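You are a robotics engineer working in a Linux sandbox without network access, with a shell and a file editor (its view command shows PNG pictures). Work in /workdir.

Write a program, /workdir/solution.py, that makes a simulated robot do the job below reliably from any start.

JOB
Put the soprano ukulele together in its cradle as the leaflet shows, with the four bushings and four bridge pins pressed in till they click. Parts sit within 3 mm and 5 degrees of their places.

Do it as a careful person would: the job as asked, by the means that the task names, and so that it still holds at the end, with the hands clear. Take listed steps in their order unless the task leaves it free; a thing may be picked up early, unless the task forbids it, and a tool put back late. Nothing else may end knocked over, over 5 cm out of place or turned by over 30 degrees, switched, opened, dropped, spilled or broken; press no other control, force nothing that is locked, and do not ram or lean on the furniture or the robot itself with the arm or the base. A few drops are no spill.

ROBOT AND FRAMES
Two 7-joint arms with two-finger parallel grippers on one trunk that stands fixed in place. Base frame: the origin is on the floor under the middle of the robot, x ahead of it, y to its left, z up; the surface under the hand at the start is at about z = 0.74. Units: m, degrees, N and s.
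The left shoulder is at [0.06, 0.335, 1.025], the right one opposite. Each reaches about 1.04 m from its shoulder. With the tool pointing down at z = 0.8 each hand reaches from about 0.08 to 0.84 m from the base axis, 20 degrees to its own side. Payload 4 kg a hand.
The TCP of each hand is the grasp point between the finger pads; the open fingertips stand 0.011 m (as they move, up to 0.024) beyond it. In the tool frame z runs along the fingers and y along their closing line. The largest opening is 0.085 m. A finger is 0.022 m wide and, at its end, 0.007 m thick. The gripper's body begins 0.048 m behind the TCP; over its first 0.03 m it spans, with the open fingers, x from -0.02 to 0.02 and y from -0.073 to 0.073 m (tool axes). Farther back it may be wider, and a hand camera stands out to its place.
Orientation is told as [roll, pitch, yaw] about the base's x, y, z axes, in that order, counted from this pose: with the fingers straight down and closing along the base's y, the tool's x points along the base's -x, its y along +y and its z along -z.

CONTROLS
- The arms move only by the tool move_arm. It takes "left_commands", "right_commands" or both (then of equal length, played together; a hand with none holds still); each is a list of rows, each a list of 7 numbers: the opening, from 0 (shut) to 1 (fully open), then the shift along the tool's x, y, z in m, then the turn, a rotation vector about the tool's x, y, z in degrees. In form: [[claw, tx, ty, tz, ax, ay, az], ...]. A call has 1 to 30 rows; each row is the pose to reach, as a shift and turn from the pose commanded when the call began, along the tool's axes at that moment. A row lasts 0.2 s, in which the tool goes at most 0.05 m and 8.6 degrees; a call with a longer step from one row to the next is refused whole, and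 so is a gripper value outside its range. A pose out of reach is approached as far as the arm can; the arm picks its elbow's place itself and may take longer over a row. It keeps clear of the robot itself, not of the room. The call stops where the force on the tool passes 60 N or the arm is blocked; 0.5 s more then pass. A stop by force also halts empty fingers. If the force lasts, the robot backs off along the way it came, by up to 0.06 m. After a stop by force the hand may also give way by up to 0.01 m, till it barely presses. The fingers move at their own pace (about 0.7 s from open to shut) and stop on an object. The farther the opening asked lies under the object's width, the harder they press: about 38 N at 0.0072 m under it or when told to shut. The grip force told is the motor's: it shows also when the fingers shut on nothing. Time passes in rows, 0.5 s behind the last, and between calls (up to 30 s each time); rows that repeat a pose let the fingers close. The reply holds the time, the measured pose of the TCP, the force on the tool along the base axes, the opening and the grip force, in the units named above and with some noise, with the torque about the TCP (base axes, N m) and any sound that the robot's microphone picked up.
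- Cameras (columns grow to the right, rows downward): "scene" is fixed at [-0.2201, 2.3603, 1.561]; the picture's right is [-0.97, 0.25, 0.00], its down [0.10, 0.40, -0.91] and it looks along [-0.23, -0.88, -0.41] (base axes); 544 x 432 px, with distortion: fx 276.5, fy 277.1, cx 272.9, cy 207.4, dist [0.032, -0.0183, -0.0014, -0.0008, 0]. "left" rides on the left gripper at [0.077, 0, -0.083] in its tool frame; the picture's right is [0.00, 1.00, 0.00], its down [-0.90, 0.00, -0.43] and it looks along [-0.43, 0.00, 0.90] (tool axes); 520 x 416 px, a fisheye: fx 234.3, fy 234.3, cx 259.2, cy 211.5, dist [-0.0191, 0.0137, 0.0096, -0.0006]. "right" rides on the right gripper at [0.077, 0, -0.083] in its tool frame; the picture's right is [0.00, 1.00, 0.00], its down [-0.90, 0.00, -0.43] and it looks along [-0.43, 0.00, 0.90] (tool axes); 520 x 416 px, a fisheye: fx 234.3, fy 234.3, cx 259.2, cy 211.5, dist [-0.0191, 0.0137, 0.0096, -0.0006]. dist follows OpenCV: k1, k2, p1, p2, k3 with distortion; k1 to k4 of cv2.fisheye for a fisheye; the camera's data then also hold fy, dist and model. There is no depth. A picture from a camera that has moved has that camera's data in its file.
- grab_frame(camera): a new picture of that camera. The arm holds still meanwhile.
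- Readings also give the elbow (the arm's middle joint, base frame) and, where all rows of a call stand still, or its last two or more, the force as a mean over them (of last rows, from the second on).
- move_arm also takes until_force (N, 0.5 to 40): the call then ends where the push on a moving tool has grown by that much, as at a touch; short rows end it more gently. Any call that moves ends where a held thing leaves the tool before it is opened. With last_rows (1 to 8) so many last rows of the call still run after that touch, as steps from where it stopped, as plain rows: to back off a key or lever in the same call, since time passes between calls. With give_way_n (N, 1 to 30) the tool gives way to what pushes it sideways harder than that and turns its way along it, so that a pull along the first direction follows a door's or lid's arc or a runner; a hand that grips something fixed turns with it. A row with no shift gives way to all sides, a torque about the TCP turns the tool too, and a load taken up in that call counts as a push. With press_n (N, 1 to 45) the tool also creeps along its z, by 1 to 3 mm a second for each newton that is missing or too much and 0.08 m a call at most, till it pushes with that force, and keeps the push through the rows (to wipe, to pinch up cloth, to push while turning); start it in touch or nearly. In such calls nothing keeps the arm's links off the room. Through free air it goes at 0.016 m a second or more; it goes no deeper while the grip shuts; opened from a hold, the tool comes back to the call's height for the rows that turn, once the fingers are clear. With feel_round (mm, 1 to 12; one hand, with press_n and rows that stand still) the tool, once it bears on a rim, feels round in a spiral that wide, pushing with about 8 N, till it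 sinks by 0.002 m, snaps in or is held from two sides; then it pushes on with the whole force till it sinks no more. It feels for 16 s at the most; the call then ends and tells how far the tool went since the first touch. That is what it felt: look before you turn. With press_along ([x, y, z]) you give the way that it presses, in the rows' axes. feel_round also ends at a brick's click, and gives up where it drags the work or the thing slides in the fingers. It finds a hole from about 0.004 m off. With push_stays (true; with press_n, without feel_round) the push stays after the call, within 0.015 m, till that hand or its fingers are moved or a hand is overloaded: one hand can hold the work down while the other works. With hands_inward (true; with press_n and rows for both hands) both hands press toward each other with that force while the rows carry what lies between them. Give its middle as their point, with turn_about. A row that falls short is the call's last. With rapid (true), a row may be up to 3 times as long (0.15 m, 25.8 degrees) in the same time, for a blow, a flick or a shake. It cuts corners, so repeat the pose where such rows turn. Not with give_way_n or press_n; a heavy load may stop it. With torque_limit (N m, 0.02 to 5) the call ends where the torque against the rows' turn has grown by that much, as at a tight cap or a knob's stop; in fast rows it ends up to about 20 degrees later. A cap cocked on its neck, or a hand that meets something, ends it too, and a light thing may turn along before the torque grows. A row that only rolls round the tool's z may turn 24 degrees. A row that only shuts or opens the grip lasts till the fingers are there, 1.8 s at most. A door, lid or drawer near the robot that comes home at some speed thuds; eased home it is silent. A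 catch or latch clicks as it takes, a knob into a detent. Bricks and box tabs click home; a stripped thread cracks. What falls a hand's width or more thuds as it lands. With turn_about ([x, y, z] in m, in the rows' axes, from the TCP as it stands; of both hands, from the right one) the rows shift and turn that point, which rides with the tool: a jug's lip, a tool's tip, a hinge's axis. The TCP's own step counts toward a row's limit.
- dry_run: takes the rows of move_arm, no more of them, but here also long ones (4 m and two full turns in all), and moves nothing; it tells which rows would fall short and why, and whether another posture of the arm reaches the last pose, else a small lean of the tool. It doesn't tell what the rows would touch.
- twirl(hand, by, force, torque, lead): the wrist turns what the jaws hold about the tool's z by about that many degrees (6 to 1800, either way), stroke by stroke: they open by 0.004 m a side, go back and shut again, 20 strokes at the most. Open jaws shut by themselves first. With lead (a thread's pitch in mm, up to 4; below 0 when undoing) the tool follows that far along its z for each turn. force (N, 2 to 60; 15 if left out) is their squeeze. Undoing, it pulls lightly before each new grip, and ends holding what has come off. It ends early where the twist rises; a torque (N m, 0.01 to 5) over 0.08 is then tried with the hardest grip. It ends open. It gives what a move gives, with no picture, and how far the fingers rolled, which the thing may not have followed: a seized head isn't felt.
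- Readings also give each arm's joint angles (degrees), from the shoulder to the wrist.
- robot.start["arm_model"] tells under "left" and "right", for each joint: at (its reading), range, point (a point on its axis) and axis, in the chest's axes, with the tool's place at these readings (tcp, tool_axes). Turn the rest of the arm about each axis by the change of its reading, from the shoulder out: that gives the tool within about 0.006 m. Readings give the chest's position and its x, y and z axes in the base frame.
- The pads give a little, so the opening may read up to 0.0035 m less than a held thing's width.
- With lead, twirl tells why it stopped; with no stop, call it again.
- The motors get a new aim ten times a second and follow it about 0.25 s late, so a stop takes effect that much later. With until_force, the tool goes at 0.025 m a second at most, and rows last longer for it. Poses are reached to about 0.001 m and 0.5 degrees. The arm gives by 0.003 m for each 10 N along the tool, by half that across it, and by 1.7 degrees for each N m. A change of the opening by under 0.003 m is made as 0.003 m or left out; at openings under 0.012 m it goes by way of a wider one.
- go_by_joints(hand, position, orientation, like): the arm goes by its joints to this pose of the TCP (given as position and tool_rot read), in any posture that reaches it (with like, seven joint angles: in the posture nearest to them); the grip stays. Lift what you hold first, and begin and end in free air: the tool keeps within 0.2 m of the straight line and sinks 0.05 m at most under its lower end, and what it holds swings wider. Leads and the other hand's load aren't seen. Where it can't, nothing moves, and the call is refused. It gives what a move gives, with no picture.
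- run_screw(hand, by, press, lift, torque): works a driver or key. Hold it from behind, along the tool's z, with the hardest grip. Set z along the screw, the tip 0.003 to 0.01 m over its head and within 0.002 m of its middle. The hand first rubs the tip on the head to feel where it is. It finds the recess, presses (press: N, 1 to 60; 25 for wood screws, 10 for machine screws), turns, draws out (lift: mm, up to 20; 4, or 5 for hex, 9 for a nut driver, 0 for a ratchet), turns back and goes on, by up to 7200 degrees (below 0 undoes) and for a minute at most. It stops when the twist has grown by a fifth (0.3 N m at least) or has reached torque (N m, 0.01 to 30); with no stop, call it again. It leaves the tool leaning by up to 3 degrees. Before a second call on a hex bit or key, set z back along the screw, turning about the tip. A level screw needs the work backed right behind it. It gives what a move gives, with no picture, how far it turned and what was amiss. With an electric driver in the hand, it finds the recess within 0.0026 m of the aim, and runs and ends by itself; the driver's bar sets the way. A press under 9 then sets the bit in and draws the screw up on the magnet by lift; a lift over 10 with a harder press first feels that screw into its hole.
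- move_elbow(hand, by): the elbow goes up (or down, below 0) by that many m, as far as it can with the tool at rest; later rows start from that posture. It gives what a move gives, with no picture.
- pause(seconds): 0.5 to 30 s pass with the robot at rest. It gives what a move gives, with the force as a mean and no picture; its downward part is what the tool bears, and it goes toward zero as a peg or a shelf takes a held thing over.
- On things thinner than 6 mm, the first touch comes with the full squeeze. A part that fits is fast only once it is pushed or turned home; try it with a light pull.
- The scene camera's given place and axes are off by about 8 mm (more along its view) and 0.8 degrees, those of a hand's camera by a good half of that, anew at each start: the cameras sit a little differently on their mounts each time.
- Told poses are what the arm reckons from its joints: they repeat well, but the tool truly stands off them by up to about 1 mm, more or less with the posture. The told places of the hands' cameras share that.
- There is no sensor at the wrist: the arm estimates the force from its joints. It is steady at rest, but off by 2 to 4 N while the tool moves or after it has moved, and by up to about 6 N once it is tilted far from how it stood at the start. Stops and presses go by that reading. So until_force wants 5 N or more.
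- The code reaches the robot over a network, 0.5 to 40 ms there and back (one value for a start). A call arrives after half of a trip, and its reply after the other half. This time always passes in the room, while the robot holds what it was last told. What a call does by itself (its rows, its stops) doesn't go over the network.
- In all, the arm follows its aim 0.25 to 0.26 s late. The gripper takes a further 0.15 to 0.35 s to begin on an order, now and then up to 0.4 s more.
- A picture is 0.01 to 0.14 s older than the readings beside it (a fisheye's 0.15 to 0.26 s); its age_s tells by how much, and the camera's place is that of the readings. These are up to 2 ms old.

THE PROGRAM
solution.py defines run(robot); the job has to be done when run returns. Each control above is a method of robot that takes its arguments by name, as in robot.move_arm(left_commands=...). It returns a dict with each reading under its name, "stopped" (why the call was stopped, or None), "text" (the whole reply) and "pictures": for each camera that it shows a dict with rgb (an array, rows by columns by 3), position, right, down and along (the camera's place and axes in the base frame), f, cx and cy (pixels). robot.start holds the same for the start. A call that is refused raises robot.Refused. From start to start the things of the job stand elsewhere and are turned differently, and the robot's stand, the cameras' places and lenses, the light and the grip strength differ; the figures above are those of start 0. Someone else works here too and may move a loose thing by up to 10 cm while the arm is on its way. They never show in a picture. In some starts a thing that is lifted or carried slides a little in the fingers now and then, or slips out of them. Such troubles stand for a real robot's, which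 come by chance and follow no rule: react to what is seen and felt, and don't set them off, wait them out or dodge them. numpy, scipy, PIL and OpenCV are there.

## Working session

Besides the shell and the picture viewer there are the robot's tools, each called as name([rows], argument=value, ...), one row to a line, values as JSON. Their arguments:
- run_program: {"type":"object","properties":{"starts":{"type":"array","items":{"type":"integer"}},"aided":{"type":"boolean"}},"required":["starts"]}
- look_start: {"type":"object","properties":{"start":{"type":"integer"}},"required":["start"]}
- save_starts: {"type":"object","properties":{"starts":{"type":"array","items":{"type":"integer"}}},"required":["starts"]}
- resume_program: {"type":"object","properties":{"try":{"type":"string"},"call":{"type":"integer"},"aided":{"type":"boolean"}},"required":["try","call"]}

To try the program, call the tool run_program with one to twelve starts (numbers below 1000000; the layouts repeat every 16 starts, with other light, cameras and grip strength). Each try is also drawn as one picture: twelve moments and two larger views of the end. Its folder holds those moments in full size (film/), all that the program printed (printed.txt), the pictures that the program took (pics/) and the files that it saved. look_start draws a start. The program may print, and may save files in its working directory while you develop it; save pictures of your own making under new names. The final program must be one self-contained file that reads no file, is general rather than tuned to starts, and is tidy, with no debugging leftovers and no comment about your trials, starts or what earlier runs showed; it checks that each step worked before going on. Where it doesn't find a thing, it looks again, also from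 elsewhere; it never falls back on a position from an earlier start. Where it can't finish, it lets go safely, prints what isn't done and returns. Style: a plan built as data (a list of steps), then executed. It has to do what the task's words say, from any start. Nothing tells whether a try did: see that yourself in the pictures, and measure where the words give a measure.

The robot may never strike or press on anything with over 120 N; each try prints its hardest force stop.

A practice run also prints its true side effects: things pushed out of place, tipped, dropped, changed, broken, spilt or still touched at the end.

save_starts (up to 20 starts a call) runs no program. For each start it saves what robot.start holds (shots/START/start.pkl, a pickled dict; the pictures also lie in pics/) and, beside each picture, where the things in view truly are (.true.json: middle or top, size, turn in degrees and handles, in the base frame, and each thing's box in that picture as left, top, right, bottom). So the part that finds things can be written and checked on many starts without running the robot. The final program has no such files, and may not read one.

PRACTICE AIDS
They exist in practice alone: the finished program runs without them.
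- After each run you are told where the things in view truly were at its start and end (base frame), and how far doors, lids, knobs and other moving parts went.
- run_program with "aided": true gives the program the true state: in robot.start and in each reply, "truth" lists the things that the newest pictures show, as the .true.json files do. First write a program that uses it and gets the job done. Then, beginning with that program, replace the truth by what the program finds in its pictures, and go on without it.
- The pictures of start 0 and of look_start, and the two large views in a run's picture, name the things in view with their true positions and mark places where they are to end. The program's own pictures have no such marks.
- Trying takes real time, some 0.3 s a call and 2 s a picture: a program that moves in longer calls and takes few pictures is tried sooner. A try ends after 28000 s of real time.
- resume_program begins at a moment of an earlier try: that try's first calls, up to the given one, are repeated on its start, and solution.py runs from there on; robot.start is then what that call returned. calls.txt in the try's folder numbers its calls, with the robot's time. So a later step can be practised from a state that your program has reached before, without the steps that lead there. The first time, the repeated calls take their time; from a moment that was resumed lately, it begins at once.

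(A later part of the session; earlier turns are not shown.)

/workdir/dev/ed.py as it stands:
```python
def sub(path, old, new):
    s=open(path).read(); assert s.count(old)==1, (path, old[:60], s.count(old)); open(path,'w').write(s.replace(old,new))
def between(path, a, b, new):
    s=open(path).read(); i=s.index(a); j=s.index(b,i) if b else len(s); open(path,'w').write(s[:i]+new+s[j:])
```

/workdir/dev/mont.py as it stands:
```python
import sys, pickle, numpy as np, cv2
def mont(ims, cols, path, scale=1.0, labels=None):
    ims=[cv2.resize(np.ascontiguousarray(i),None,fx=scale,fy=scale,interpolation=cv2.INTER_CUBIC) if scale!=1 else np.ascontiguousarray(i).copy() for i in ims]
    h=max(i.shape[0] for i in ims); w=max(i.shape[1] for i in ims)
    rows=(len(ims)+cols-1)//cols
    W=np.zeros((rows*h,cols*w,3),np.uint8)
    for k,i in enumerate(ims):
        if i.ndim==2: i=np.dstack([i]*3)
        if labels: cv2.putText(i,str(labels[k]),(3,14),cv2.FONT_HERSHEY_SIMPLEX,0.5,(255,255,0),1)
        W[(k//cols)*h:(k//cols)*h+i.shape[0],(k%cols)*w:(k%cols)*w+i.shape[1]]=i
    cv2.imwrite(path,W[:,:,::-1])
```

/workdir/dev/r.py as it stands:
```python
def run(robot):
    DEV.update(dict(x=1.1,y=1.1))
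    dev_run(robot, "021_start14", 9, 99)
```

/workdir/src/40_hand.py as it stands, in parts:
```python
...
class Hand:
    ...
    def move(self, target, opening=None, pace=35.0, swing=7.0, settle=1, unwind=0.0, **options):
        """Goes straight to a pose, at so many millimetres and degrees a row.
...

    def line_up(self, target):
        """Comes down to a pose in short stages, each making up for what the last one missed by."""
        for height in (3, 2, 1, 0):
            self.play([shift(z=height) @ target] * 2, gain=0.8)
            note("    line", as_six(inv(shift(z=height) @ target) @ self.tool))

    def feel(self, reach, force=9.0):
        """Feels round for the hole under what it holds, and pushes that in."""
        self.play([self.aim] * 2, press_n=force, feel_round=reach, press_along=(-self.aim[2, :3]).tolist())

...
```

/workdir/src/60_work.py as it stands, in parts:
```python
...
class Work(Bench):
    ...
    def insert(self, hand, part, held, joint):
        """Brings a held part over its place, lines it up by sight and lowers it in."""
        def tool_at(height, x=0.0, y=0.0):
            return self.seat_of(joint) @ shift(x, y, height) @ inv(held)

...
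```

```bash
cd /workdir && cat src/50_bench.py src/60_work.py src/90_run.py; cat dev/harness.py dev/go.sh dev/build.sh
```

```text
# ---------------------------------------------------------------- the bench and the cameras

CLEAR = 55.0                    # an empty hand passes over everything with its TCP this high
SPRUCE = np.array([163, 134, 84])


def above(frame, x, y, z, yaw=0.0):
    """The tool pointing down at a point of a frame; at yaw 0 its camera is on the -x side."""
    return frame @ shift(x, y, z) @ turn(Z, yaw) @ DOWN


class Bench:
    """The two hands and what they know of the work."""

    def __init__(self, robot):
        self.hands = {side: Hand(robot, side) for side in ("left", "right")}
        self.board = None               # the frame of the body as it was found in its cradle
        self.parts, self.decoys, self.views = [], [], []

    def height(self, z):
        return self.board[2, 3] + z

    def relief(self, without=None):
        return Relief(self.board, [part for part in self.parts if part is not without])

    def loose(self, kind):
        return [part for part in self.parts if part.kind is kind and not part.fitted]

    def missing(self, kind):
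        return kind.count - sum(part.kind is kind for part in self.parts)

    def park(self, hand):
        side = 1 if hand.side == "left" else -1
        spot = shift(400, side * 480, self.height(200)) @ turn(Z, side * 45) @ DOWN
        if gap_between(hand.tool, spot)[0] > 20:
            hand.travel(spot, self.height(120))

    def take_hand(self, side):
        """One hand, with the other out of its way."""
        for other in self.hands.values():
            if other.side != side:
                self.park(other)
        return self.hands[side]

    def find_body(self):
        top = 740 - TABLE
        score, body = max((spot_body(hand.first_view, top) for hand in self.hands.values()), key=lambda f: f[0])
        for hand in self.hands.values():
            if score < 0.6:
                hand.move(shift(550, 150 * np.sign(hand.tool[1, 3]), 1080) @ DOWN)
                score, body = spot_body(hand.look(), top)
        if score < 0.6:
            raise Trouble("the body is not in sight")
        self.board = body

    def tune_camera(self, side):
        """Learns how a camera sits on its hand and how it renders colours, from views of the body."""
        hand = self.take_hand(side)
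        sign = 1 if side == "left" else -1
        readings, views = [], []
        for x, y, z, yaw, lean in ((50, 0, 90, 0, 0), (0, 50, 70, 90, 0), (0, 20, 110, 90, 20), (-40, 0, 70, 180, 0)):
            spot = above(self.board, x, sign * (y + 40), z, sign * yaw) @ turn(Y, lean)
            hand.travel(hand.in_reach(spot), self.height(CLEAR), 85)
            readings.append(hand.tool)
            views.append(hand.look())
        hand.learn_told_mount(readings, views)

        colours, seen = views[0].colours(Plot(self.board, (-45, 45), (40, 100), 3).points)
        hand.balance = hand.balance * SPRUCE / np.median(colours[seen], 0)
        fingers = [(view, finger_shape(view.gap), lambda x: inv(hand.mount @ nudge(x)) @ DOWN) for view in views]
        x, _ = refine(fingers, [4, 4, 2, 0, 0, 0], (16, 12, 8, 5, 3))
        hand.mount = hand.mount @ nudge(x)

        body = spot_body(views[0], self.height(0), self.board)[1]
        marks = [(view, BODY, lambda x, tool=view.tool: inv(tool @ hand.mount @ nudge(x)) @ body @ nudge(x[6:]))
                 for view in views]
        x, counts = refine(marks + fingers, [5, 5, 5, 0.6, 0.6, 0.6, 5, 5, 3, 0, 0, 3], (10, 8, 6, 4, 3, 2, 2))
        seen, fitting = np.sum(counts, 0)
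        if fitting < 0.6 * seen:
            raise Trouble(f"the {side} camera's views of the body do not agree")
        hand.mount, self.board = hand.mount @ nudge(x), body @ nudge(x[6:])

    def look_from(self, hand, spots):
        """Pictures with the tool over some points of the workboard, each given with a yaw."""
        views = []
        for x, y, z, yaw in spots:
            hand.travel(hand.in_reach(above(self.board, x, y, z, yaw)), self.height(max(z, CLEAR)), 85)
            views.append(hand.look())
        return views

    def survey(self, side, aside=0):
        """Takes pictures of one hand's half of the bench."""
        near, far = (110, 330) if side == "left" else (-140, -400)
        spots = [(50, near, 180), (50, far, 180), (-40, far, 0), (-40, near, 0)]
        self.views += self.look_from(self.take_hand(side), [(x - aside, y + aside, 110, yaw) for x, y, yaw in spots])

    def take_stock(self, kinds=KINDS):
        """Finds the parts that are not known yet in the pictures of the latest surveys."""
        for kind in kinds:
            self.parts += in_holders(self.views, kind, self.relief())[:self.missing(kind)]
        for kind in kinds:
            if self.missing(kind):
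                self.parts += lying_about(self.views, kind, self.missing(kind), self.relief(), self.decoys)
        self.views = []

    def search_near(self, kind, point):
        """Looks for a part round a point, from close by and from two sides."""
        x, y, _ = apply(inv(self.board), point)
        views = self.look_from(self.take_hand(kind.side), [(min(x, 120) - 40, y - 25, 70, 180), (x + 40, y + 25, 70, 0)])
        self.parts += in_holders(views, kind, self.relief())[:self.missing(kind)]
        if self.missing(kind):
            floor = apply(self.board, (x, y, BOARD))
            self.parts += lying_about(views, kind, self.missing(kind), self.relief(), self.decoys, floor, 220)

    def locate(self, kind, near=None):
        """Makes sure that a loose part of a kind is known, looking near a point first, then all over the bench."""
        if near is not None:
            self.search_near(kind, near)
        for aside in (0, 60, -50):
            for side in sorted(self.hands, key=lambda side: side != kind.side):
                if not self.loose(kind):
                    self.survey(side, aside)
                    self.take_stock([kind])
        if not self.loose(kind):
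            raise Lost(f"no {kind.name} is in sight")


# ---------------------------------------------------------------- taking and fitting parts

@dataclass(eq=False)
class Joint:
    """A place that a part goes to."""
    name: str
    kind: Kind
    base: Kind
    landmarks: Shape        # what shows of the base when the part's turn comes
    seat: np.ndarray        # the part's pose in the base's frame
    entry: float            # how high over its seat the part meets its guides
    guided: float           # under this height its guides have surely taken it
    release: float = -2.0   # how far down the fingers take it
    push_at: float = 0.0    # the y on the part at which it is pressed home
    clicks: bool = False    # whether it has to be pressed in till it clicks
    part: Part = None


Grip = namedtuple("Grip", "tool opening part")      # part: its pose, spun to suit the grip


def upright_grip(kind, place):
    x, y, z, yaw = kind.grip
    return above(place @ turn(X, -kind.tip), x, y, z + fingertip(kind.width), yaw)


def reachable_grip(hand, kind, place):
    """The tool's pose for taking a part, leaned as far as needed, with the pads no deeper for that."""
    tip, upright = fingertip(kind.width), upright_grip(kind, place)
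    tool = hand.leaning(upright, Z * tip)
    deepest = 11 * abs((inv(upright) @ tool)[2, 0])
    return pose(-deepest * upright[:3, 2]) @ tool


def proper_grips(hand, part):
    """The grips with which a part can be fitted, the handiest first."""
    kind = part.kind
    spins = [0] if kind.tip else range(0, 360, kind.period or 30)
    level = part.pose @ turn(Z, -heading(part.pose[:, 0])) if kind is BUSHINGS else part.pose
    places = sorted((level @ turn(Z, spin) for spin in spins), key=lambda T: -T[0, 0])
    return [Grip(reachable_grip(hand, kind, place), kind.width + play, place) for place in places for play in (12, 6)]


def rough_grips(part):
    """Grips that only serve to get a pin away from something, the firmest first."""
    frame, grips = part.pose @ turn(X, -PINS.tip), []
    for yaw in sorted(range(0, 360, 10), key=lambda yaw: abs(np.sin(np.radians(2 * yaw))).round(3)):
        point = PIN_LENGTH * np.cos(np.radians(yaw))
        low, high = min(-3.6, point - 1), max(3.6, point + 1)
        grips += [Grip(above(frame @ turn(Z, yaw), x, (low + high) / 2, PINS.grip[2] + fingertip(7)), high - low + 6,
                       part.pose) for x in (0, -5, 5, -8, 8)]
    return grips


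def squared(kind, held):
    """A part's pose in the tool's frame once the pads have centred it and squared it up."""
    tip = shift(z=fingertip(kind.width))
    upright = upright_grip(kind, np.eye(4)) @ tip
    return tip @ inv(upright @ nudge(as_six(inv(upright) @ inv(held) @ tip) * (1, 0, 1, 0, 1, 0)))


def misfit(part, seat):
    """How far a part is from a pose: across and up in millimetres, and in degrees."""
    off = inv(seat) @ part.pose
    way = apply(off, part.kind.shape.middle) - part.kind.shape.middle
    period = part.kind.period
    spin = (roll_of(off) + period / 2) % period - period / 2 if period else 0
    return norm(way[:2]), way[2], np.hypot(angle_between(off[:3, 2], Z), spin)


class Work(Bench):
    """The assembly, one part at a time."""

    def __init__(self, robot):
        super().__init__(robot)
        self.body = None

    def base_of(self, joint):
        if self.body is None:
            self.body = Part(BODIES, self.board, fitted=True)
        return next(part for part in [self.body] + self.parts if part.kind is joint.base)

    def seat_of(self, joint):
        return self.base_of(joint).pose @ joint.seat

    def choose_grip(self, hand, part, relief=None):
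        """A grip for which there is room, and whether the part can be fitted with it."""
        relief = relief or self.relief(without=part)
        for proper, grips in ((True, proper_grips(hand, part)), (False, rough_grips(part) if part.kind is PINS else [])):
            for grip in grips:
                if relief.leaves_room(grip.tool, grip.opening):
                    return grip, proper
        raise Trouble(f"there is no room for the fingers beside the {part.kind.name}")

    def awkwardness(self, hand, part):
        try:
            return 0 if self.choose_grip(hand, part)[1] else 1
        except Trouble:
            return 2

    def examine(self, hand, part):
        """Looks at a loose part from straight above and from just short of taking it."""
        kind, views = part.kind, []
        for back, up in ((60, 35), (0, 16)):
            grip, _ = self.choose_grip(hand, part)
            spot = hand.in_reach(shift(z=up) @ grip.tool @ shift(x=-back), 719)
            while not self.relief().leaves_room(shift(z=-6) @ spot, grip.opening):
                spot = hand.in_reach(shift(z=4) @ spot, 719)
            hand.travel(spot, hand.tool[2, 3] if views else self.height(CLEAR), grip.opening)
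            views.append(hand.look())
            seen = fit(views, kind.shape, part.pose, [3, 3, 1.5 if len(views) > 1 else 0.5, 0.3, 0.3, 5])
            note("examine", kind.name, seen, part.pose)
            if seen.scores.min() < 0.8 * kind.least:
                self.decoys.append(part)
                raise Lost("it is not where it was seen")
            part.pose = seen.pose

    def take(self, hand, part, grip):
        """Grips a part and lifts it off; returns its pose in the tool's frame."""
        kind = part.kind
        hand.move(hand.in_reach(shift(z=max(hand.tool[2, 3] - grip.tool[2, 3], 8)) @ grip.tool, 719), grip.opening)
        part.pose = grip.part
        if kind is PINS:
            high = hand.lower(shift(z=-2) @ grip.tool, 6, pace=3) - 2
            if high < 2:
                high = hand.lower(shift(z=-2.5) @ hand.tool, 6, pace=1) + hand.tool[2, 3] * 0
                floor = hand.tool[2, 3] - fingertip(hand.gap)
                note("floor", floor + 3.5 - part.pose[2, 3], hand.force)
                part.pose = at_height(part.pose, floor + 3.5)
                hand.move(at_height(grip.tool, floor + 0.7 + fingertip(7)))
                high = 0
        else:
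            high = hand.lower(grip.tool, 8, pace=4)
        if high > 2:
            hand.rise(20)
            raise Lost("something is in the way of the fingers")
        hand.fingers(0)
        note("grip", hand.gap, high)
        if hand.gap < 0.5 * kind.width:
            raise Lost("the fingers closed on nothing")
        hand.least_gap = 0.45 * kind.width
        held = squared(kind, inv(hand.tool) @ part.pose)
        hand.rise(15, pace=5)
        return held

    def carry(self, hand, part, held, target):
        """Carries a part to a pose of the tool, a little higher than all that is on the way."""
        if gap_between(hand.tool, target)[1] > 30 and part.kind.long:
            self.carry(hand, part, held, pose(np.r_[target[:2, 3], hand.tool[2, 3]], hand.tool[:3, :3]))
        relief, corners = self.relief(without=part), apply(held, part.kind.shape.corners)
        points = np.vstack([hand_underside(hand.gap), corners, (corners + corners[::-1]) / 2])
        height = max(hand.tool[2, 3], target[2, 3])
        for share in np.linspace(0, 1, 40):
            place = pose(np.r_[(hand.tool + share * (target - hand.tool))[:2, 3], height])
            for rotation in (hand.tool[:3, :3], target[:3, :3]):
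                height = max(height, place[2, 3] + 12 - relief.gap(apply(place @ pose(rotation=rotation), points)))
        hand.travel(target, height)

    def lay_aside(self, hand, part, held, keep_clear=()):
        """Lays a held part on the nearest free stretch of the workboard or the table."""
        relief, here = Relief(self.board, [p for p in self.parts if p is not part] + list(keep_clear)), hand.tool
        corners = apply(here @ held, part.kind.shape.corners) - here[:3, 3]
        patch = Plot(np.eye(4), *zip(corners.min(0)[:2] - 30, corners.max(0)[:2] + 30), 3).points
        spots = Plot(self.board, (-230, 130), (-420, 400), 10).points.reshape(-1, 3)
        for spot in spots[np.argsort(norm(spots - here[:3, 3]))]:
            floor = relief.under(patch + spot)
            target = at_height(pose(spot, here[:3, :3]), floor.max() - corners[:, 2].min())
            if np.ptp(floor) < 1 and floor.max() < self.height(BOARD + 1) and relief.leaves_room(shift(z=2) @ target, 85):
                break
        self.carry(hand, part, held, shift(z=10) @ target)
        hand.lower(shift(z=-3) @ target, 6, pace=2)
        part.pose = hand.tool @ held
        hand.fingers(hand.gap + 10)
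        hand.rise(25)

    def look_at_hold(self, hand, part, held):
        """Takes a picture, and from it the pose of the held part in the tool's frame."""
        view, kind = hand.look(), part.kind
        pads = hand.tool @ shift(z=fingertip(kind.width))
        spread = [1, 0.3, 0.4, 0.5, 2, 1] if kind.period == 360 or kind is PINS else [1, 0, 0.3, 0, 0.5, 0]
        seen = fit([view], kind.in_hand or kind.shape, hand.tool @ held, spread, (5, 4, 3, 2, 2), pads)
        note("hold", kind.name, seen, hand.tool @ held, pads)
        if seen.score > 0.6 * kind.least:
            held = inv(hand.tool) @ seen.pose
        return view.behind(kind.shape.solids_at(hand.tool @ held)), held

    def measure_base(self, joint, views):
        base = self.base_of(joint)
        later = [part for part in self.parts if part.fitted and part.pose[2, 3] > base.pose[2, 3] + 2]
        views = [view.behind([s for part in later for s in part.kind.shape.solids_at(part.pose)]) for view in views]
        seen = fit(views, joint.landmarks, base.pose, [1.5, 1.5, 0.7, 0.1, 0.1, 0.5])
        note("base", joint.base.name, seen, base.pose, self.seat_of(joint))
        if seen.score < 0.3:
            raise Trouble(f"the {joint.base.name} is not where it was")
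        base.pose = seen.pose

    def insert(self, hand, part, held, joint):
        """Brings a held part over its place, lines it up by sight and lowers it in."""
        def tool_at(height, x=0.0, y=0.0):
            return self.seat_of(joint) @ shift(x, y, height) @ inv(held)

        kind, hover = part.kind, joint.entry + 6
        aside = shift(y=45) if kind.long else shift(0, 30, -20) if kind is PINS else shift(x=-60)
        lookout = tool_at(hover + 16) @ aside
        if kind is PINS:
            self.carry(hand, part, held, above(self.board, 0, 200, 70, 110))
            hand.move(lookout, settle=3)
        else:
            self.carry(hand, part, held, lookout)
        taken = held
        first, _ = self.look_at_hold(hand, part, taken)
        hand.move(tool_at(hover + 12))
        for attempt in range(3):
            hand.move(tool_at(hover), pace=4, settle=3, until_force=8)
            view, held = self.look_at_hold(hand, part, taken)
            self.measure_base(joint, [first, view])
            x, y = (DEV.get('x', 0), DEV.get('y', 0)) if attempt == 0 else (0, 0)
            hand.line_up(tool_at(joint.entry + 1.5, x, y))
            high = hand.lower(tool_at(joint.release, x, y)) + joint.release
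            note("lowered", high, hand.force, as_six(inv(tool_at(0)) @ hand.tool))
            if high > joint.guided:
                hand.feel(2.5)
                high = hand.tool[2, 3] - tool_at(0)[2, 3]
                note("felt", high, hand.force, as_six(inv(tool_at(0)) @ hand.tool))
            if high < joint.guided:
                part.pose = hand.tool @ held
                hand.fingers(kind.width + 9)
                hand.rise(22)
                return
        hand.move(tool_at(hover + 12))
        raise Trouble("it does not go in")

    def over_seat(self, joint, z, yaw=None):
        """The tool pointing down at a height over the spot at which a part is pressed."""
        frame = self.base_of(joint).pose @ pose(joint.seat[:3, 3])
        return above(frame, 0, joint.push_at, z, joint.kind.grip[3] if yaw is None else yaw)

    def press(self, hand, joint, force):
        """Presses on a part with the fingertips, which straddle a tuner's post; tells whether it clicked."""
        kind, clicks = joint.kind, hand.clicks
        opening = 7 if kind is BUSHINGS else 0
        touch = self.over_seat(joint, (3.7 if kind is PINS else 0) + fingertip(opening))
        hand.travel(shift(z=20) @ touch, hand.tool[2, 3], opening)
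        high = hand.lower(shift(z=-3) @ touch, 6, pace=2) - 3
        note("touch", high, hand.force)
        for push in (0.7 * force, force) if joint.clicks else (force,):
            high = hand.lower(shift(z=-20) @ touch, push, pace=1) - 20
            note("pushed", high, hand.force, hand.clicks - clicks)
            hand.move(shift(z=max(high, 0) + 3) @ touch)
            if hand.clicks > clicks:
                break
        hand.rise(18)
        return hand.clicks > clicks

    def inspect(self, hand, joint):
        """Looks at a part in its place from two sides; returns its misfit."""
        kind, part, views = joint.kind, joint.part, []
        for back in (0, 60):
            spot = self.over_seat(joint, 45) @ shift(x=-back)
            hand.travel(spot, spot[2, 3], 70)
            views.append(hand.look())
        self.measure_base(joint, [view.behind(kind.shape.solids_at(part.pose)) for view in views])
        seen = fit(views, kind.shape, self.seat_of(joint), [1.5, 1.5, 3, 2, 2, 2 if kind.period else 0])
        note("inspect", kind.name, seen, self.seat_of(joint))
        if seen.score < 0.6 * kind.least:
            raise Lost("it does not show in its place")
        part.pose = seen.pose
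        return misfit(part, self.seat_of(joint))

    def drive_home(self, hand, joint):
        """Checks a part that was let go in its place, and presses it home if need be."""
        for force in (36, 44) if joint.clicks else (14, 25, None):
            across, up, angle = self.inspect(hand, joint)
            note("misfit", across, up, angle)
            if not joint.clicks and across < 2 and abs(up) < 1.2 and angle < 2.5:
                return
            if force is None or across > 3.5 or angle > 15:
                break
            if self.press(hand, joint, force) and joint.clicks:
                return
        raise Trouble("it is not home")

    def fetch(self, hand, part):
        """Takes a part so that it can be fitted, moving it to a free place first if need be."""
        for _ in range(3):
            self.examine(hand, part)
            grip, proper = self.choose_grip(hand, part)
            held = self.take(hand, part, grip)
            if proper:
                return held
            self.lay_aside(hand, part, held)
        raise Trouble("it cannot be got at")

    def assemble(self, joint):
        """Fits a part, starting anew whenever a step goes wrong."""
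        kind, near = joint.kind, None
        for _ in range(6):
            self.locate(kind, near)
            hand, near = self.take_hand(kind.side), None
            part = min(self.loose(kind), key=lambda part: self.awkwardness(hand, part))
            try:
                held = self.fetch(hand, part)
                self.insert(hand, part, held, joint)
                joint.part = part
                if kind is PINS:
                    hand.move(shift(0, 25, 25) @ hand.tool)
                    hand.move(above(self.seat_of(joint), 0, 30, 60, 70))
                self.drive_home(hand, joint)
                part.fitted = True
                return
            except Lost as trouble:
                print(f"{joint.name}: {trouble}")
                self.parts.remove(part)
                near = hand.tool[:3, 3]
        raise Trouble(f"{joint.name} could not be fitted")

    def make_way(self, joint):
        """Moves the pins that could not be got at once the part of a joint is in its place."""
        hand, fitted = self.hands[PINS.side], Part(joint.kind, self.seat_of(joint))
        for pin in self.loose(PINS):
            if norm(apply(inv(fitted.pose), pin.middle) * (1, 0, 0)) < 60 and -300 < apply(inv(fitted.pose), pin.middle)[1] < 10:
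                self.take_hand(PINS.side)
                self.examine(hand, pin)
                self.lay_aside(hand, pin, self.take(hand, pin, self.choose_grip(hand, pin)[0]), [fitted])


# ---------------------------------------------------------------- the plan

def make_plan():
    """The steps in the leaflet's order, each as (what it achieves, action, arguments)."""
    joints = [
        Joint("the neck", NECKS, BODIES, BODY, shift(0, -73.2, 0), entry=39, guided=12, push_at=-12),
        Joint("the fretboard", FRETBOARDS, NECKS, NECK, shift(0, -171.6, 5), entry=5.6, guided=2.5, push_at=112),
        Joint("the nut", NUTS, NECKS, HEAD, shift(0, -175.05, 7.4), entry=8.6, guided=2),
        *[Joint(f"bushing {n}", BUSHINGS, NECKS, HEAD, shift(x, y, 3.5), entry=15, guided=8, release=1.8, clicks=True)
          for n, (x, y) in enumerate(POSTS, 1)],
        Joint("the bridge", BRIDGES, BODIES, BODY, shift(0, 107, 8), entry=6, guided=2.5),
        Joint("the saddle", SADDLES, BRIDGES, BRIDGE, shift(0, -6.95, 4.5), entry=5.5, guided=2.5),
        *[Joint(f"pin {n}", PINS, BRIDGES, BRIDGE, shift(x, 5, 4.9) @ turn(Z, 20), entry=16.3, guided=11, release=8.5,
                clicks=True) for n, x in enumerate(STRINGS[::-1], 1)],
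    ]
    return [
        ("find the body", Work.find_body),
        ("tune the left camera", Work.tune_camera, "left"),
        ("look over the left half of the bench", Work.survey, "left"),
        ("tune the right camera", Work.tune_camera, "right"),
        ("look over the right half of the bench", Work.survey, "right"),
        ("find the parts", Work.take_stock),
        ("make way for the neck", Work.make_way, joints[0]),
        *[(f"fit {joint.name}", Work.assemble, joint) for joint in joints],
    ]


# ---- dev harness
import pickle as _pk, time as _tm, traceback as _tb, sys as _sys, io as _io
np.set_printoptions(precision=2, suppress=True, linewidth=200)
LOG = []; DEV = {}; _NOTES = open('notes.txt', 'w'); _R = {}
def _fmt(a):
    if isinstance(a, (float, np.floating)): return '%.2f' % a
    return str(a)
def note(*a):
    a = list(a)
    for i, x in enumerate(a):
        if isinstance(x, Fit):
            G = a[i + 1]; axes = a[i + 2] if len(a) > i + 2 else G
            a = a[:i] + [as_six(inv(axes) @ x.pose @ inv(G) @ axes), x.scores, '#%d' % (len(LOG) - 1)]
            LOG[-1].setdefault('fits', []).append((a[0], a[1], x.pose, G)); break
    r = _R.get('r')
    _NOTES.write('%4d %6.1f ' % (r.n if r else 0, r.t if r else 0) + ' '.join(map(_fmt, a)) + '\n'); _NOTES.flush()
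_print = print
def print(*a):
    _print(*a); note('PRINT', *a)
def _logged_look(self):
    g = self.robot.grab_frame(camera=self.side)
    view = View(g['pictures'][self.side], self)
    self.tool = view.tool
    view.entry = dict(side=self.side, pic=g['pictures'][self.side], gap=self.gap, truth=g.get('truth'), mount=self.mount, told_mount=self.told_mount, balance=self.balance, t=self.reply.get('t'), n=len(LOG))
    LOG.append(view.entry)
    return view
Hand.look = _logged_look
def dump(**more):
    _pk.dump((LOG, more), open('log.pkl', 'wb'))
def truth(reply, name):
    return [(t['centre'], t['yaw'], t['tilt']) for t in reply.get('truth') or [] if name in t['name']]
class _Counting:
    """wraps the robot: counts calls, notes sounds and stops"""
    def __init__(s, robot): s._r = robot; s.n = 0; s.t = 0; s.start = robot.start; s.Refused = robot.Refused; _R['r'] = s
    def __getattr__(s, k):
        f = getattr(s._r, k)
        def g(*a, **kw):
            r = f(*a, **kw); s.n += 1; s.t = r.get('t', s.t)
            ex = [l[:230] for l in r['text'].split('\n') if not l.startswith(('left_', 'right_', 'chest', 't:')) and 'joints allow' not in l and 'changed by as much' not in l and k != 'grab_frame']
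            if ex: note('   >', *ex)
            return r
        return g
def _kinds(): return {k.name: k for k in KINDS + [BODIES]}
def save_state(b, plan, name):
    P = lambda p: (p.kind.name, p.pose, p.fitted)
    d = dict(board=b.board, body=b.body.pose if b.body else None, parts=[P(p) for p in b.parts], call=_R['r'].n,
             joints={s[0]: b.parts.index(s[2].part) for s in plan if s[1] is Work.assemble and s[2].part in b.parts},
             hands={k: {a: v for a, v in h.__dict__.items() if a not in ('robot', 'reply', 'first_view', 'arm')} | {'arm': h.arm.__dict__} for k, h in b.hands.items()})
    _pk.dump(d, open('state_%s.pkl' % name, 'wb'))
def load_state(robot, plan, path):
    d = _pk.load(open(path, 'rb')); b = Work.__new__(Work); K = _kinds()
    b.board = d['board']; b.body = None if d['body'] is None else Part(BODIES, d['body'], True); b.decoys = []; b.views = []
    b.parts = [Part(K[n], T, f) for n, T, f in d['parts']]; b.hands = {}; robot.n = d['call']
    for s in plan:
        if s[0] in d['joints']: s[2].part = b.parts[d['joints'][s[0]]]
    r = robot.pause(seconds=0.5)
    for k, hd in d['hands'].items():
        h = Hand.__new__(Hand); h.__dict__.update(hd); h.arm = Arm.__new__(Arm); h.arm.__dict__.update(hd['arm']); h.robot = robot; h.read(r); b.hands[k] = h
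    return b
def rel(A, B): return as_six(inv(A) @ B)
def dev_run(robot, resume=None, first=0, last=99):
    """resume: run folder whose state before step `first` is loaded"""
    robot = _Counting(robot); plan = make_plan(); t0 = _tm.time()
    work = load_state(robot, plan, '/workdir/runs/%s/state_%02d.pkl' % (resume, first)) if resume else Work(robot)
    try:
        for n, (what, action, *arguments) in enumerate(plan):
            if first <= n <= last:
                if n >= 6: save_state(work, plan, '%02d' % n)
                note('==== step', n, what, 'real %.0f' % (_tm.time() - t0))
                action(work, *arguments)
                if action is Work.take_stock: note([(p.kind.name, rel(work.board, p.pose)[:3].round().tolist()) for p in work.parts])
        save_state(work, plan, '%02d' % (min(last, len(plan) - 1) + 1))
    except Exception:
        note(_tb.format_exc()); _print(_tb.format_exc()[-400:])
    finally:
        dump(body=work.board)
    return work, plan
#!/bin/bash
# usage: go.sh [run first [last [DEV]]]
cd /workdir
if [ -z "$1" ]; then printf 'def run(robot):\n    dev_run(robot)\n' > dev/r.py
else printf 'def run(robot):\n    DEV.update(%s)\n    dev_run(robot, "%s", %d, %d)\n' "${4:-dict()}" "$(basename runs/$1*)" $2 ${3:-99} > dev/r.py
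python3 -c "import pickle,glob;print(glob.glob('runs/$1*')[0][5:], 'call', pickle.load(open(glob.glob('runs/$1*/state_%02d.pkl'%$2)[0],'rb'))['call'])"; fi
dev/build.sh 90 dev/harness.py dev/r.py
#!/bin/bash
# usage: build.sh upto extra...
cd /workdir; up=$1; shift
files=$(ls src/[0-9]*.py | awk -v u=$up '{n=substr($0,5,2); if (n<=u) print}')
cat $files "$@" > solution.py; python3 -m py_compile solution.py && wc -l solution.py
```

```bash
cd /workdir && ls runs/022_start14 runs/022_start14/pics | head -80; cat runs/022_start14/notes.txt | cut -c1-260 | tail -90; cat dev/show.py dev/crop.py dev/devtools.py dev/ed.py
```

```text
runs/022_start14:
calls.txt
film
film.png
log.pkl
notes.txt
pics
printed.txt
solution.py
state_09.pkl
state_10.pkl
state_11.pkl
state_12.pkl
state_13.pkl

runs/022_start14/pics:
140_left.json
140_left.png
148_right.json
148_right.png
152_right.json
152_right.png
161_right.json
161_right.png
164_right.json
164_right.png
176_right.json
176_right.png
179_right.json
179_right.png
183_right.json
183_right.png
186_right.json
186_right.png
195_right.json
195_right.png
198_right.json
198_right.png
211_right.json
211_right.png
214_right.json
214_right.png
225_right.json
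225_right.png
229_right.json
229_right.png
239_right.json
239_right.png
243_right.json
243_right.png
246_right.json
246_right.png
249_right.json
249_right.png
258_right.json
258_right.png
261_right.json
261_right.png
273_right.json
273_right.png
276_right.json
276_right.png
289_right.json
289_right.png
292_right.json
292_right.png
301_right.json
301_right.png
304_right.json
304_right.png
317_right.json
317_right.png
320_right.json
320_right.png
331_right.json
331_right.png
334_right.json
334_right.png
338_right.json
338_right.png
 150  203.4 ==== step 10 fit bushing 1 real 18
 153  206.9 examine bushing [-0.64  0.   -0.18  0.01 -0.02 -0.36] [0.93] #6
 156  209.2 examine bushing [-0.04  0.1  -0.19 -0.01 -0.02 -0.19] [0.93 0.87] #7
 159  213.3 grip 12.50 0.21
 164  218.5 hold bushing [-0.4   0.    0.03  0.   -0.04 -0.  ] [0.58] #8
 167  221.6 hold bushing [-0.39  0.   -0.03 -0.   -0.04 -0.  ] [0.61] #9
 167  221.6 base neck [-1.06 -1.24 -1.04  0.   -0.03 -0.25] [0.84 0.7 ] #9
 168  222.6     line [-0.11 -0.14  0.04  0.08 -0.05 -0.06]
 169  223.5     line [-0.    0.46 -0.17 -0.42  0.05 -0.06]
 170  224.4     line [ 0.19 -0.44  0.24  0.08 -0.05 -0.06]
 171  225.4     line [ 0.19 -0.54  0.24  0.08 -0.05 -0.06]
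 172  227.1 lowered 13.96 [0.4 1.2 0.5] [  1.61  -0.31 -13.98  -0.02   0.06   0.04]
 173  234.4    > the right tool went since the first touch: [-0.0041, 0.0003, -0.0139] stopped in row 2 (right hand): it sank and bears again, or is held from two sides; the commanded pose is now the measured one
 173  234.4 felt -0.12 [ 1.8 -1.1  1.5] [-2.26 -0.37  0.13  0.08  0.65 -0.07]
 182  242.5 base neck [-0.52  0.24  0.   -0.05 -0.05 -0.14] [0.64 0.81] #11
 182  242.5 inspect bushing [-0.93  0.59  1.08 -0.29 -0.1   0.  ] [0.64 0.88] #11
 182  242.5 misfit 1.09 1.08 0.30
 185  247.8 touch 1.09 [ 1.8 -1.1  1.3]
 186  252.8    > heard: snap
 186  252.8 pushed -0.11 [0.9 0.3 2.3] 1
 188  254.7 ==== step 11 fit bushing 2 real 42
 192  258.9 examine bushing [ 0.15  0.28 -0.08  0.   -0.04 -0.87] [0.95] #12
 195  261.2 examine bushing [ 0.03 -0.01  0.47  0.02 -0.04  0.35] [0.95 0.73] #13
 198  265.0 grip 12.50 -0.10
 201  268.7    > heard: thud stopped in row 5 (right hand): the held thing left the tool; the commanded pose is now the measured one
 201  268.7 PRINT bushing 2: it slipped out of the fingers
 211  287.7 examine bushing [ 0.35  0.15  0.01 -0.   -0.03 -1.06] [0.9] #16
 214  290.0 examine bushing [ 0.    0.03 -0.06  0.01 -0.03 -1.62] [0.88 0.82] #17
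 217  294.2 grip 12.50 -1.06
 222  300.9 hold bushing [-0.21  0.    0.02  0.   -0.03 -0.  ] [0.44] #18
 225  303.8 hold bushing [-0.03  0.   -0.01  0.   -0.07  0.  ] [0.64] #19
 225  303.8 base neck [ 0.44 -0.44  0.63 -0.03  0.    0.14] [0.83 0.63] #19
 226  305.0     line [-0.07 -0.15 -0.13  0.05  0.31  0.23]
 227  305.9     line [-0.47 -0.34  0.57  0.05 -0.2  -0.26]
 228  306.8     line [ 0.42 -0.46 -0.33  0.05 -0.2  -0.26]
 229  307.7     line [-0.47  0.55 -0.44  0.05  0.31  0.23]
 230  309.3 lowered 13.93 [-0.1 -0.2  2.7] [  0.84  -0.32 -13.94   0.05   0.31   0.23]
 231  313.7    > the right tool went since the first touch: [-0.0019, -0.0026, -0.0138] stopped in row 2 (right hand): it sank and bears again, or is held from two sides; the commanded pose is now the measured one
 231  313.7 felt -0.16 [2.1 0.7 0. ] [-1.11  2.28  0.13  0.25  0.41  0.13]
 239  321.1 base neck [-0.64 -1.92 -0.69 -0.03  0.01  0.13] [0.63 0.84] #21
 239  321.1 inspect bushing [-0.01  0.03  2.01 -0.32 -0.75  0.01] [0.6  0.88] #21
 239  321.1 misfit 0.04 2.01 0.82
 242  327.1 touch 1.02 [ 1.2 -0.5  0.8]
 243  331.2 pushed 0.92 [ 1.4 -1.1  1.2] 0
 245  337.4    > heard: snap
 245  337.4 pushed -0.88 [-7.8 -2.4 28.5] 1
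 247  339.3 ==== step 12 fit bushing 3 real 79
 251  343.1 examine bushing [-0.16  0.51 -0.02  0.   -0.03 -0.89] [0.92] #22
 254  345.4 examine bushing [-0.13 -0.21 -1.04  0.04 -0.05  0.57] [0.88 0.77] #23
 257  349.6 grip 12.50 -0.49
 262  354.7 hold bushing [-0.44 -0.   -0.01 -0.   -0.03 -0.  ] [0.48] #24
 265  357.6 hold bushing [-0.41  0.   -0.06  0.   -0.05 -0.  ] [0.57] #25
 265  357.6 base neck [ 1.11  0.33 -0.01 -0.04 -0.03 -0.06] [0.84 0.53] #25
 266  358.7     line [ 0.09 -0.22  0.06 -0.08  0.32  0.3 ]
 267  359.6     line [-0.1   0.08 -0.04  0.42  0.21 -0.2 ]
 268  360.5     line [ 0.09 -0.32  0.06 -0.08 -0.18  0.31]
 269  361.4     line [-0.11 -0.22  0.16 -0.08 -0.19 -0.19]
 270  363.1 lowered 14.24 [-0.8  0.5  0. ] [  1.77  -1.3  -14.23  -0.08  -0.19  -0.19]
 271  370.5    > the right tool went since the first touch: [-0.0038, 0.0016, -0.014] stopped in row 2 (right hand): it sank and bears again, or is held from two sides; the commanded pose is now the measured one
 271  370.5 felt -0.05 [ 2.4 -0.1  1.4] [-2.09 -2.6   0.07 -0.38  0.41 -0.3 ]
 280  378.7 base neck [-0.66  1.93 -0.11 -0.01 -0.03 -0.14] [0.65 0.91] #27
 280  378.7 inspect bushing [-0.49  0.58  2.36  0.83 -0.55  0.01] [0.74 0.86] #27
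 280  378.7 misfit 0.78 2.36 1.00
 283  384.0 touch 1.72 [ 1.3 -0.3  1.6]
 284  389.2    > heard: snap
 284  389.2 pushed 0.12 [-1.6  0.7  4.2] 1
 286  391.0 ==== step 13 fit bushing 4 real 102
 290  395.1 examine bushing [-0.18  0.15 -0.13  0.03 -0.03 -1.4 ] [0.9] #28
 293  398.1 examine bushing [-0.04 -0.04 -0.44  0.03 -0.03 -1.44] [0.9  0.01] #29
 293  398.1 PRINT bushing 4: it is not where it was seen
 316  443.3 examine bushing [-0.71  0.39  0.27  0.02 -0.06 -1.45] [0.88] #36
 319  446.1 examine bushing [ 0.07  0.11  0.3  -0.05 -0.04 -1.45] [0.84 0.47] #37
 322  450.1 grip 12.50 -0.53
 327  454.6 hold bushing [ 0.63  0.    0.06 -0.   -0.01  0.  ] [0.21] #38
 330  457.5 hold bushing [ 0.66  0.    0.06 -0.   -0.01 -0.  ] [0.25] #39
 330  457.5 base neck [-0.57 -0.6   0.16 -0.    0.    0.01] [0.   0.04] #39
 330  457.5 Traceback (most recent call last):
  File "solution.py", line 1565, in dev_run
    action(work, *arguments)
    ~~~~~~^^^^^^^^^^^^^^^^^^
  File "solution.py", line 1445, in assemble
    self.insert(hand, part, held, joint)
    ~~~~~~~~~~~^^^^^^^^^^^^^^^^^^^^^^^^^
  File "solution.py", line 1358, in insert
    self.measure_base(joint, [first, view])
    ~~~~~~~~~~~~~~~~~^^^^^^^^^^^^^^^^^^^^^^
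  File "solution.py", line 1336, in measure_base
    raise Trouble(f"the {joint.base.name} is not where it was")
<run_path>.Trouble: the neck is not where it was

import sys; sys.path.insert(0,'dev')
from devtools import *
m=load(); V,more=replay(m,sys.argv[1]); ims=[]; K={k.name:k for k in m.KINDS+[m.BODIES]}
size=int(sys.argv[3]) if len(sys.argv)>3 else 520; only=sys.argv[4] if len(sys.argv)>4 else None
for n in map(int,sys.argv[2].split(',')):
    v=V[n]; items=[(K[name].shape,T) for tag,name,T,G in v.entry.get('fits',[]) if only in (None,tag,name)]
    ims.append(overlay(m,v,items,size=size,pad=25,box=None if items else (0,0,519,415)))
mont(ims,min(len(ims),1600//size),'v/a.png',labels=sys.argv[2].split(','))
import sys; sys.path.insert(0,'dev')
from devtools import *
m=load(); V,more=replay(m,sys.argv[1]); box=eval(sys.argv[3]); ns=list(map(int,sys.argv[2].split(','))); cols=int(sys.argv[4]) if len(sys.argv)>4 else len(ns)
sc=min(1600/cols/(box[2]-box[0]),900/(box[3]-box[1]))
mont([overlay(m,V[n],[],sc=sc,box=box) for n in ns],cols,'v/a.png',labels=ns)
import sys, glob, pickle, numpy as np, cv2
sys.path.insert(0,'/workdir/dev')
from mont import mont
np.set_printoptions(precision=2,suppress=True,linewidth=170)
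def load(upto='99'):
    src=''.join(open(f).read() for f in sorted(glob.glob('/workdir/src/[0-9]*.py')) if f.split('/')[-1][:2]<=upto)
    import types; m=types.ModuleType('sol'); sys.modules['sol']=m; exec(compile(src,'sol','exec'),m.__dict__); return m
def overlay(m,view,items,sc=3,pad=12,box=None,gamma=0.7,size=None):
    pts=[]
    for shape,T in items:
        place=m.inv(view.camera)@T
        for e in shape.edges(m.inv(place)[:3,3]):
            if len(e.points)==0: continue
            L=m.apply(place,e.points); pts.append(view.lens(L)[view.sees(L)])
    px=np.vstack(pts) if pts else np.zeros((0,2))
    if box is None and len(px)==0: box=(0,0,519,415)
    if box is None: lo=np.maximum(px.min(0)-pad,0).astype(int); hi=np.minimum(px.max(0)+pad,[519,415]).astype(int)
    else: lo,hi=np.array(box[:2]),np.array(box[2:])
    if size: sc=size/max(hi-lo)
    im=cv2.resize((255*(view.rgb[lo[1]:hi[1],lo[0]:hi[0]]/255.)**gamma).astype(np.uint8),None,fx=sc,fy=sc,interpolation=cv2.INTER_CUBIC)
    for q in ((px-lo+0.5)*sc-0.5): cv2.circle(im,(int(round(q[0]*16)),int(round(q[1]*16))),9,(0,255,255),-1,cv2.LINE_AA,4)
    return im
class FakeHand:
    def __init__(s,m,cal=None):
        s.told_mount=m.pose((76.8,0,-83),np.array([[0,1,0],[-0.90259,0,-0.43051],[-0.43051,0,0.90259]]).T)
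        s.mount=s.told_mount@m.nudge(np.r_[cal[:3]*1000,np.degrees(cal[3:])]) if cal is not None else s.told_mount
        s.gap=85.; s.balance=np.ones(3)
def survey(m):
    S=pickle.load(open('/workdir/runs/004_start3/survey.pkl','rb')); p,c,dp=pickle.load(open('/workdir/dev/geo3.pkl','rb'))
    H={k:FakeHand(m,c[k]) for k in c}; D={}
    for s in S:
        H[s['side']].gap=s['gap']*1000; v=m.View(s['pic'],H[s['side']]); D[s['name']]=v
        if s['name'] in dp: v.told=m.pose(dp[s['name']][:3])@v.told@m.nudge(np.r_[0,0,0,np.degrees(dp[s['name']][3:]/1000)])
    return D
def shapefit(m,views,make,par,free,reaches=(4,3,2,2,2),verbose=True,sig=3):
    """make(par)->(shape,T); shape parameters by re-matching: point motion from solids' corners is approximated by nearest outline"""
    par=dict(par)
    for reach in reaches:
        shape,T=make(par); rows=[]; rs=[]; ws=[]
        alts=[make({**par,k:par[k]+0.05}) for k in free]
        for v in views:
            place=m.inv(v.camera)@T
            P,q,n,w=m.match_edges(v,shape,place,reach)
            if len(P)==0: continue
            px=v.lens(m.apply(place,P)); r=((px-q)*n).sum(1); J=[]
            for sh,T2 in alts:
                pl=m.inv(v.camera)@T2; E=sh.edges(m.inv(pl)[:3,3])
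                P2=v.lens(m.apply(pl,np.vstack([e.points for e in E])))
                k=np.linalg.norm(px[:,None]-P2[None],axis=2).argmin(1); d=((P2[k]-px)*n).sum(1)
                J.append(np.where(abs(d)<0.4,d,0)/0.05)
            rows.append(np.array(J).T); rs.append(r); ws.append(w)
        J=np.vstack(rows); r=np.concatenate(rs); w0=np.concatenate(ws); st=np.zeros(len(free))
        for wd in (0.8,0.5,0.3,0.25):
            w=3*w0/(1+((r+J@st)/(wd*reach))**2)**2; H=J.T@(w[:,None]*J)+np.eye(len(free))/sig**2
            st=-np.linalg.solve(H,J.T@(w*r))
        for k,s in zip(free,st): par[k]+=s
    sg=np.sqrt(np.diag(np.linalg.inv(H)))
    if verbose: print(' '.join('%s=%.2f(%.2f)'%(k,par[k],s) for k,s in zip(free,sg)),'n',len(r),'score %.2f'%((w0*(abs(r)<0.8)).sum()/len(r)))
    return par
class FakeRobot:
    def __init__(s,k): s.start=pickle.load(open('/workdir/shots/%d/start.pkl'%k,'rb'))
def start_truth(k):
    import json; out={}
    for c in ('scene','left','right'):
        for t in json.load(open('/workdir/shots/%d/pics/000_%s.true.json'%(k,c)))['things']:
            if t['centre'] not in [u['centre'] for u in out.get(t['name'],[])]: out.setdefault(t['name'],[]).append(t)
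    return out
def true_body(m,k):
    b=np.array(start_truth(k)['soprano ukulele body'][0]['centre'])*1000
    return m.shift(b[0],b[1]-44.4,b[2]+24.2)
def replay(m,run):
    LOG,more=pickle.load(open(glob.glob('/workdir/runs/%s*/log.pkl'%run)[0] if isinstance(run,str) and '/' not in run else run,'rb')); V=[]
    for e in LOG:
        h=FakeHand(m); h.gap=e['gap']; h.mount=e['mount']; h.told_mount=e['told_mount']; h.balance=e['balance']; h.side=e['side']
        v=m.View(e['pic'],h); v.entry=e; V.append(v)
    return V,more
def surveyed(m,k):
    f=glob.glob('/workdir/runs/01[78]_start%d/log.pkl'%k)[0]; V,more=replay(m,f); things={}
    for v in V:
        for t in v.entry['truth'] or []:
            if t['centre'] not in [u['centre'] for u in things.get(t['name'],[])]: things.setdefault(t['name'],[]).append(t)
    return V,more,things
def ortho(m,views,frame,xr,yr,cell):
    P=m.Plot(frame,xr,yr,cell); best=np.full(P.points.shape[:2],9e9); out=np.zeros(P.points.shape)
    for v in views:
        c,s=v.colours(P.points); d=np.where(s,m.norm((P.points-v.camera[:3,3])[...,:2]),9e9); k=d<best; out[k]=c[k]; best[k]=d[k]
    return np.uint8(255*np.clip(out/255,0,1)**0.7)
def sub(path, old, new):
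    s=open(path).read(); assert s.count(old)==1, (path, old[:60], s.count(old)); open(path,'w').write(s.replace(old,new))
def between(path, a, b, new):
    s=open(path).read(); i=s.index(a); j=s.index(b,i) if b else len(s); open(path,'w').write(s[:i]+new+s[j:])
```

```bash
cd /workdir && export OMP_NUM_THREADS=1 && python3 dev/crop.py 022 28,29,30,31,36,37,38,39 "(0,0,519,415)" 4; sed -n 285,335p runs/022_start14/calls.txt | cut -c1-150
```

```text
285 390.1 s move_arm
286 391.0 s move_arm
287 391.7 s move_arm
288 393.4 s move_arm
289 395.1 s move_arm
290 395.1 s grab_frame
291 396.8 s move_arm
292 398.1 s move_arm
293 398.1 s grab_frame
294 399.4 s move_arm
295 401.8 s move_arm
296 403.1 s move_arm
297 403.1 s grab_frame
298 409.1 s move_arm
299 410.4 s move_arm
300 410.4 s grab_frame
301 411.9 s move_arm
302 417.8 s move_arm
303 419.1 s move_arm
304 419.1 s grab_frame
305 422.0 s move_arm
306 424.1 s move_arm
307 424.1 s grab_frame
308 430.1 s move_arm
309 431.4 s move_arm
310 431.5 s grab_frame
311 433.7 s move_arm
312 435.0 s move_arm
313 435.0 s grab_frame
314 442.0 s move_arm
315 443.3 s move_arm
316 443.3 s grab_frame
317 444.6 s move_arm
318 446.1 s move_arm
319 446.1 s grab_frame
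320 447.1 s move_arm
321 448.6 s move_arm
322 450.1 s move_arm
323 451.4 s move_arm
324 452.2 s move_arm
325 453.3 s move_arm
326 454.6 s move_arm
327 454.6 s grab_frame
328 455.8 s move_arm
329 457.5 s move_arm
330 457.5 s grab_frame
```

View /workdir/v/a.png

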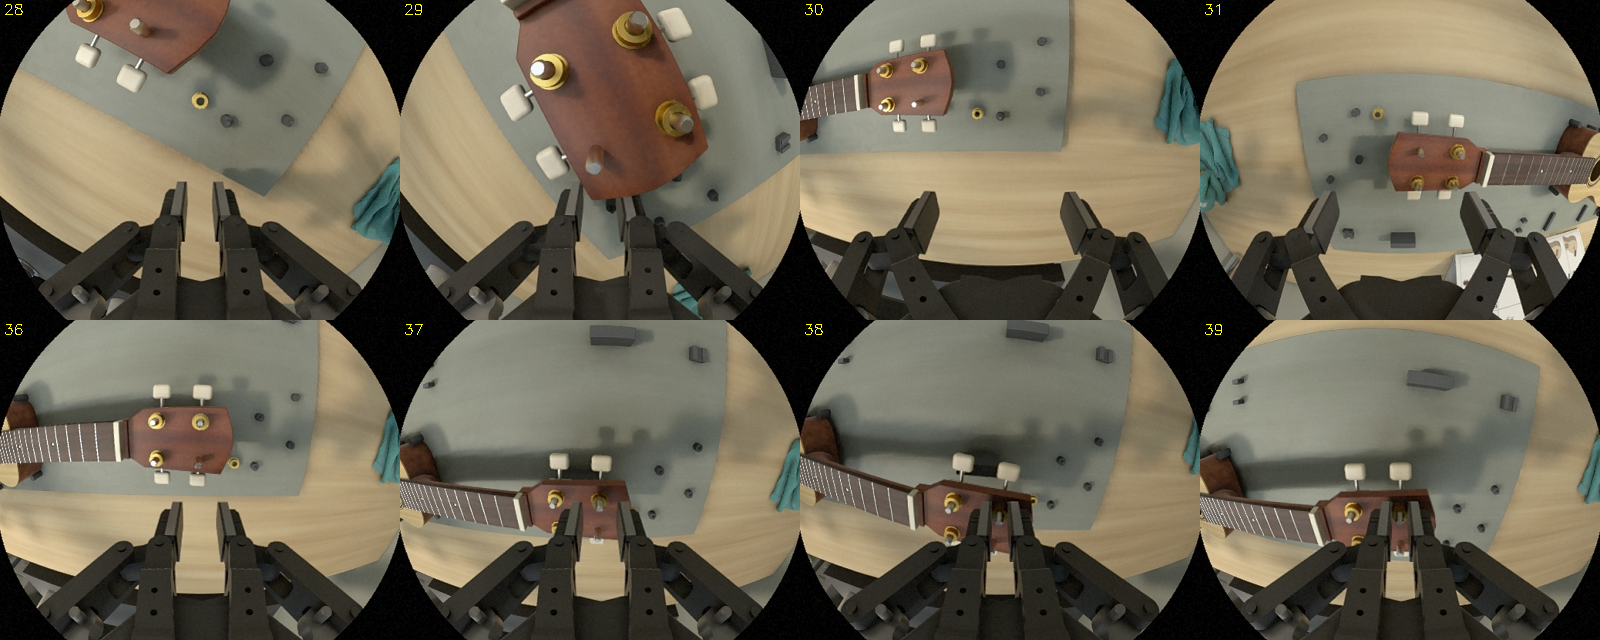

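```bash
cd /workdir && grep -n "PRINT\|heard\|====" runs/021_start14/notes.txt | cut -c1-200 | head -40; grep -n "PRINT\|heard" runs/020_start14/notes.txt | cut -c1-200 | head
python3 - <<'E'
import sys; sys.path.insert(0,'dev')
from ed import *
between('src/40_hand.py','    def line_up(','    def feel(','')
sub('src/60_work.py',"""            hand.line_up(tool_at(joint.entry + 1.5, x, y))
""","""            hand.move(tool_at(joint.entry + 2, x, y), pace=4, settle=2)
""")
E
dev/go.sh 021 15
```

```text
1:  56   83.3 ==== step 7 fit the neck real 0
12:  84  120.4 ==== step 8 fit the fretboard real 17
23: 115  159.7 ==== step 9 fit the nut real 35
42: 162  219.5 ==== step 10 fit bushing 1 real 64
63: 205  272.6    > heard: snap
65: 207  274.5 ==== step 11 fit bushing 2 real 90
77: 239  314.2    > heard: snap
79: 241  316.0 ==== step 12 fit bushing 3 real 108
91: 273  356.8    > heard: snap
93: 275  358.6 ==== step 13 fit bushing 4 real 127
106: 309  404.2    > heard: snap
108: 311  406.0 ==== step 14 fit the bridge real 149
119: 342  446.5 ==== step 15 fit the saddle real 166
021_start14 call 342
1569 solution.py
```

resume_program(try="021_start14", call=342, aided=true)

```text
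start 14: the program ran to its end; ended at 595 s after 103 calls; force stops 0; side effects: none; picture: runs/023_start14/film.png
truly, at the start (base frame, m): ukulele neck middle [0.778, -0.125, 0.779], turned -90.0 degrees; fretboard middle [0.785, 0.171, 0.765], turned -90.0 degrees; bone nut middle [0.775, -0.315, 0.766], turned -90.0 degrees; bridge middle [0.77, 0.35, 0.765], turned -90.0 degrees; bone saddle middle [0.61, 0.31, 0.766], turned -90.0 degrees; bridge pin middle [0.541, 0.429, 0.743], turned -96.0 degrees; bridge pin middle [0.526, 0.309, 0.743], turned 159.0 degrees; tuner bushing middle [0.58, -0.28, 0.764], turned -90.0 degrees; tuner bushing middle [0.61, -0.325, 0.764], turned -90.0 degrees; tuner bushing middle [0.64, -0.28, 0.764], turned -90.0 degrees; tuner bushing middle [0.67, -0.325, 0.764], turned -90.0 degrees; soprano ukulele body middle [0.633, 0.155, 0.784], turned -90.0 degrees; ukulele workboard middle [0.685, 0.02, 0.767], turned -90.0 degrees
truly, at the end (base frame, m): ukulele neck middle [0.634, -0.092, 0.794], turned -90.0 degrees; fretboard middle [0.633, -0.029, 0.81], turned -89.0 degrees; bone nut middle [0.634, -0.138, 0.81], turned -90.0 degrees; bridge middle [0.643, 0.25, 0.817], turned -93.0 degrees; bone saddle middle [0.642, 0.241, 0.818], turned -93.0 degrees; bridge pin middle [0.65, 0.251, 0.825], turned 97.0 degrees; bridge pin middle [0.526, 0.309, 0.743], turned 159.0 degrees; bridge pin middle [0.663, 0.253, 0.82], turned 127.0 degrees; bridge pin middle [0.696, 0.426, 0.743], turned 153.0 degrees; tuner bushing middle [0.65, -0.171, 0.808], turned -50.0 degrees; tuner bushing middle [0.618, -0.171, 0.808], turned -91.0 degrees; tuner bushing middle [0.65, -0.206, 0.808], turned -90.0 degrees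; tuner bushing middle [0.618, -0.206, 0.808], turned -89.0 degrees; soprano ukulele body middle [0.634, 0.154, 0.784], turned -90.0 degrees; ukulele workboard middle [0.685, 0.02, 0.767], turned -90.0 degrees; ukulele leaflet middle [0.958, 0.097, 0.873], turned -91.0 degrees
^
  File "solution.py", line 1398, in inspect
    self.measure_base(joint, [view.behind(kind.shape.solids_at(part.pose)) for view in views])
    ~~~~~~~~~~~~~~~~~^^^^^^^^^^^^^^^^^^^^^^^^^^^^^^^^^^^^^^^^^^^^^^^^^^^^^^^^^^^^^^^^^^^^^^^^^
  File "solution.py", line 1330, in measure_base
    raise Trouble(f"the {joint.base.name} is not where it was")
<run_path>.Trouble: the bridge is not where it was
```

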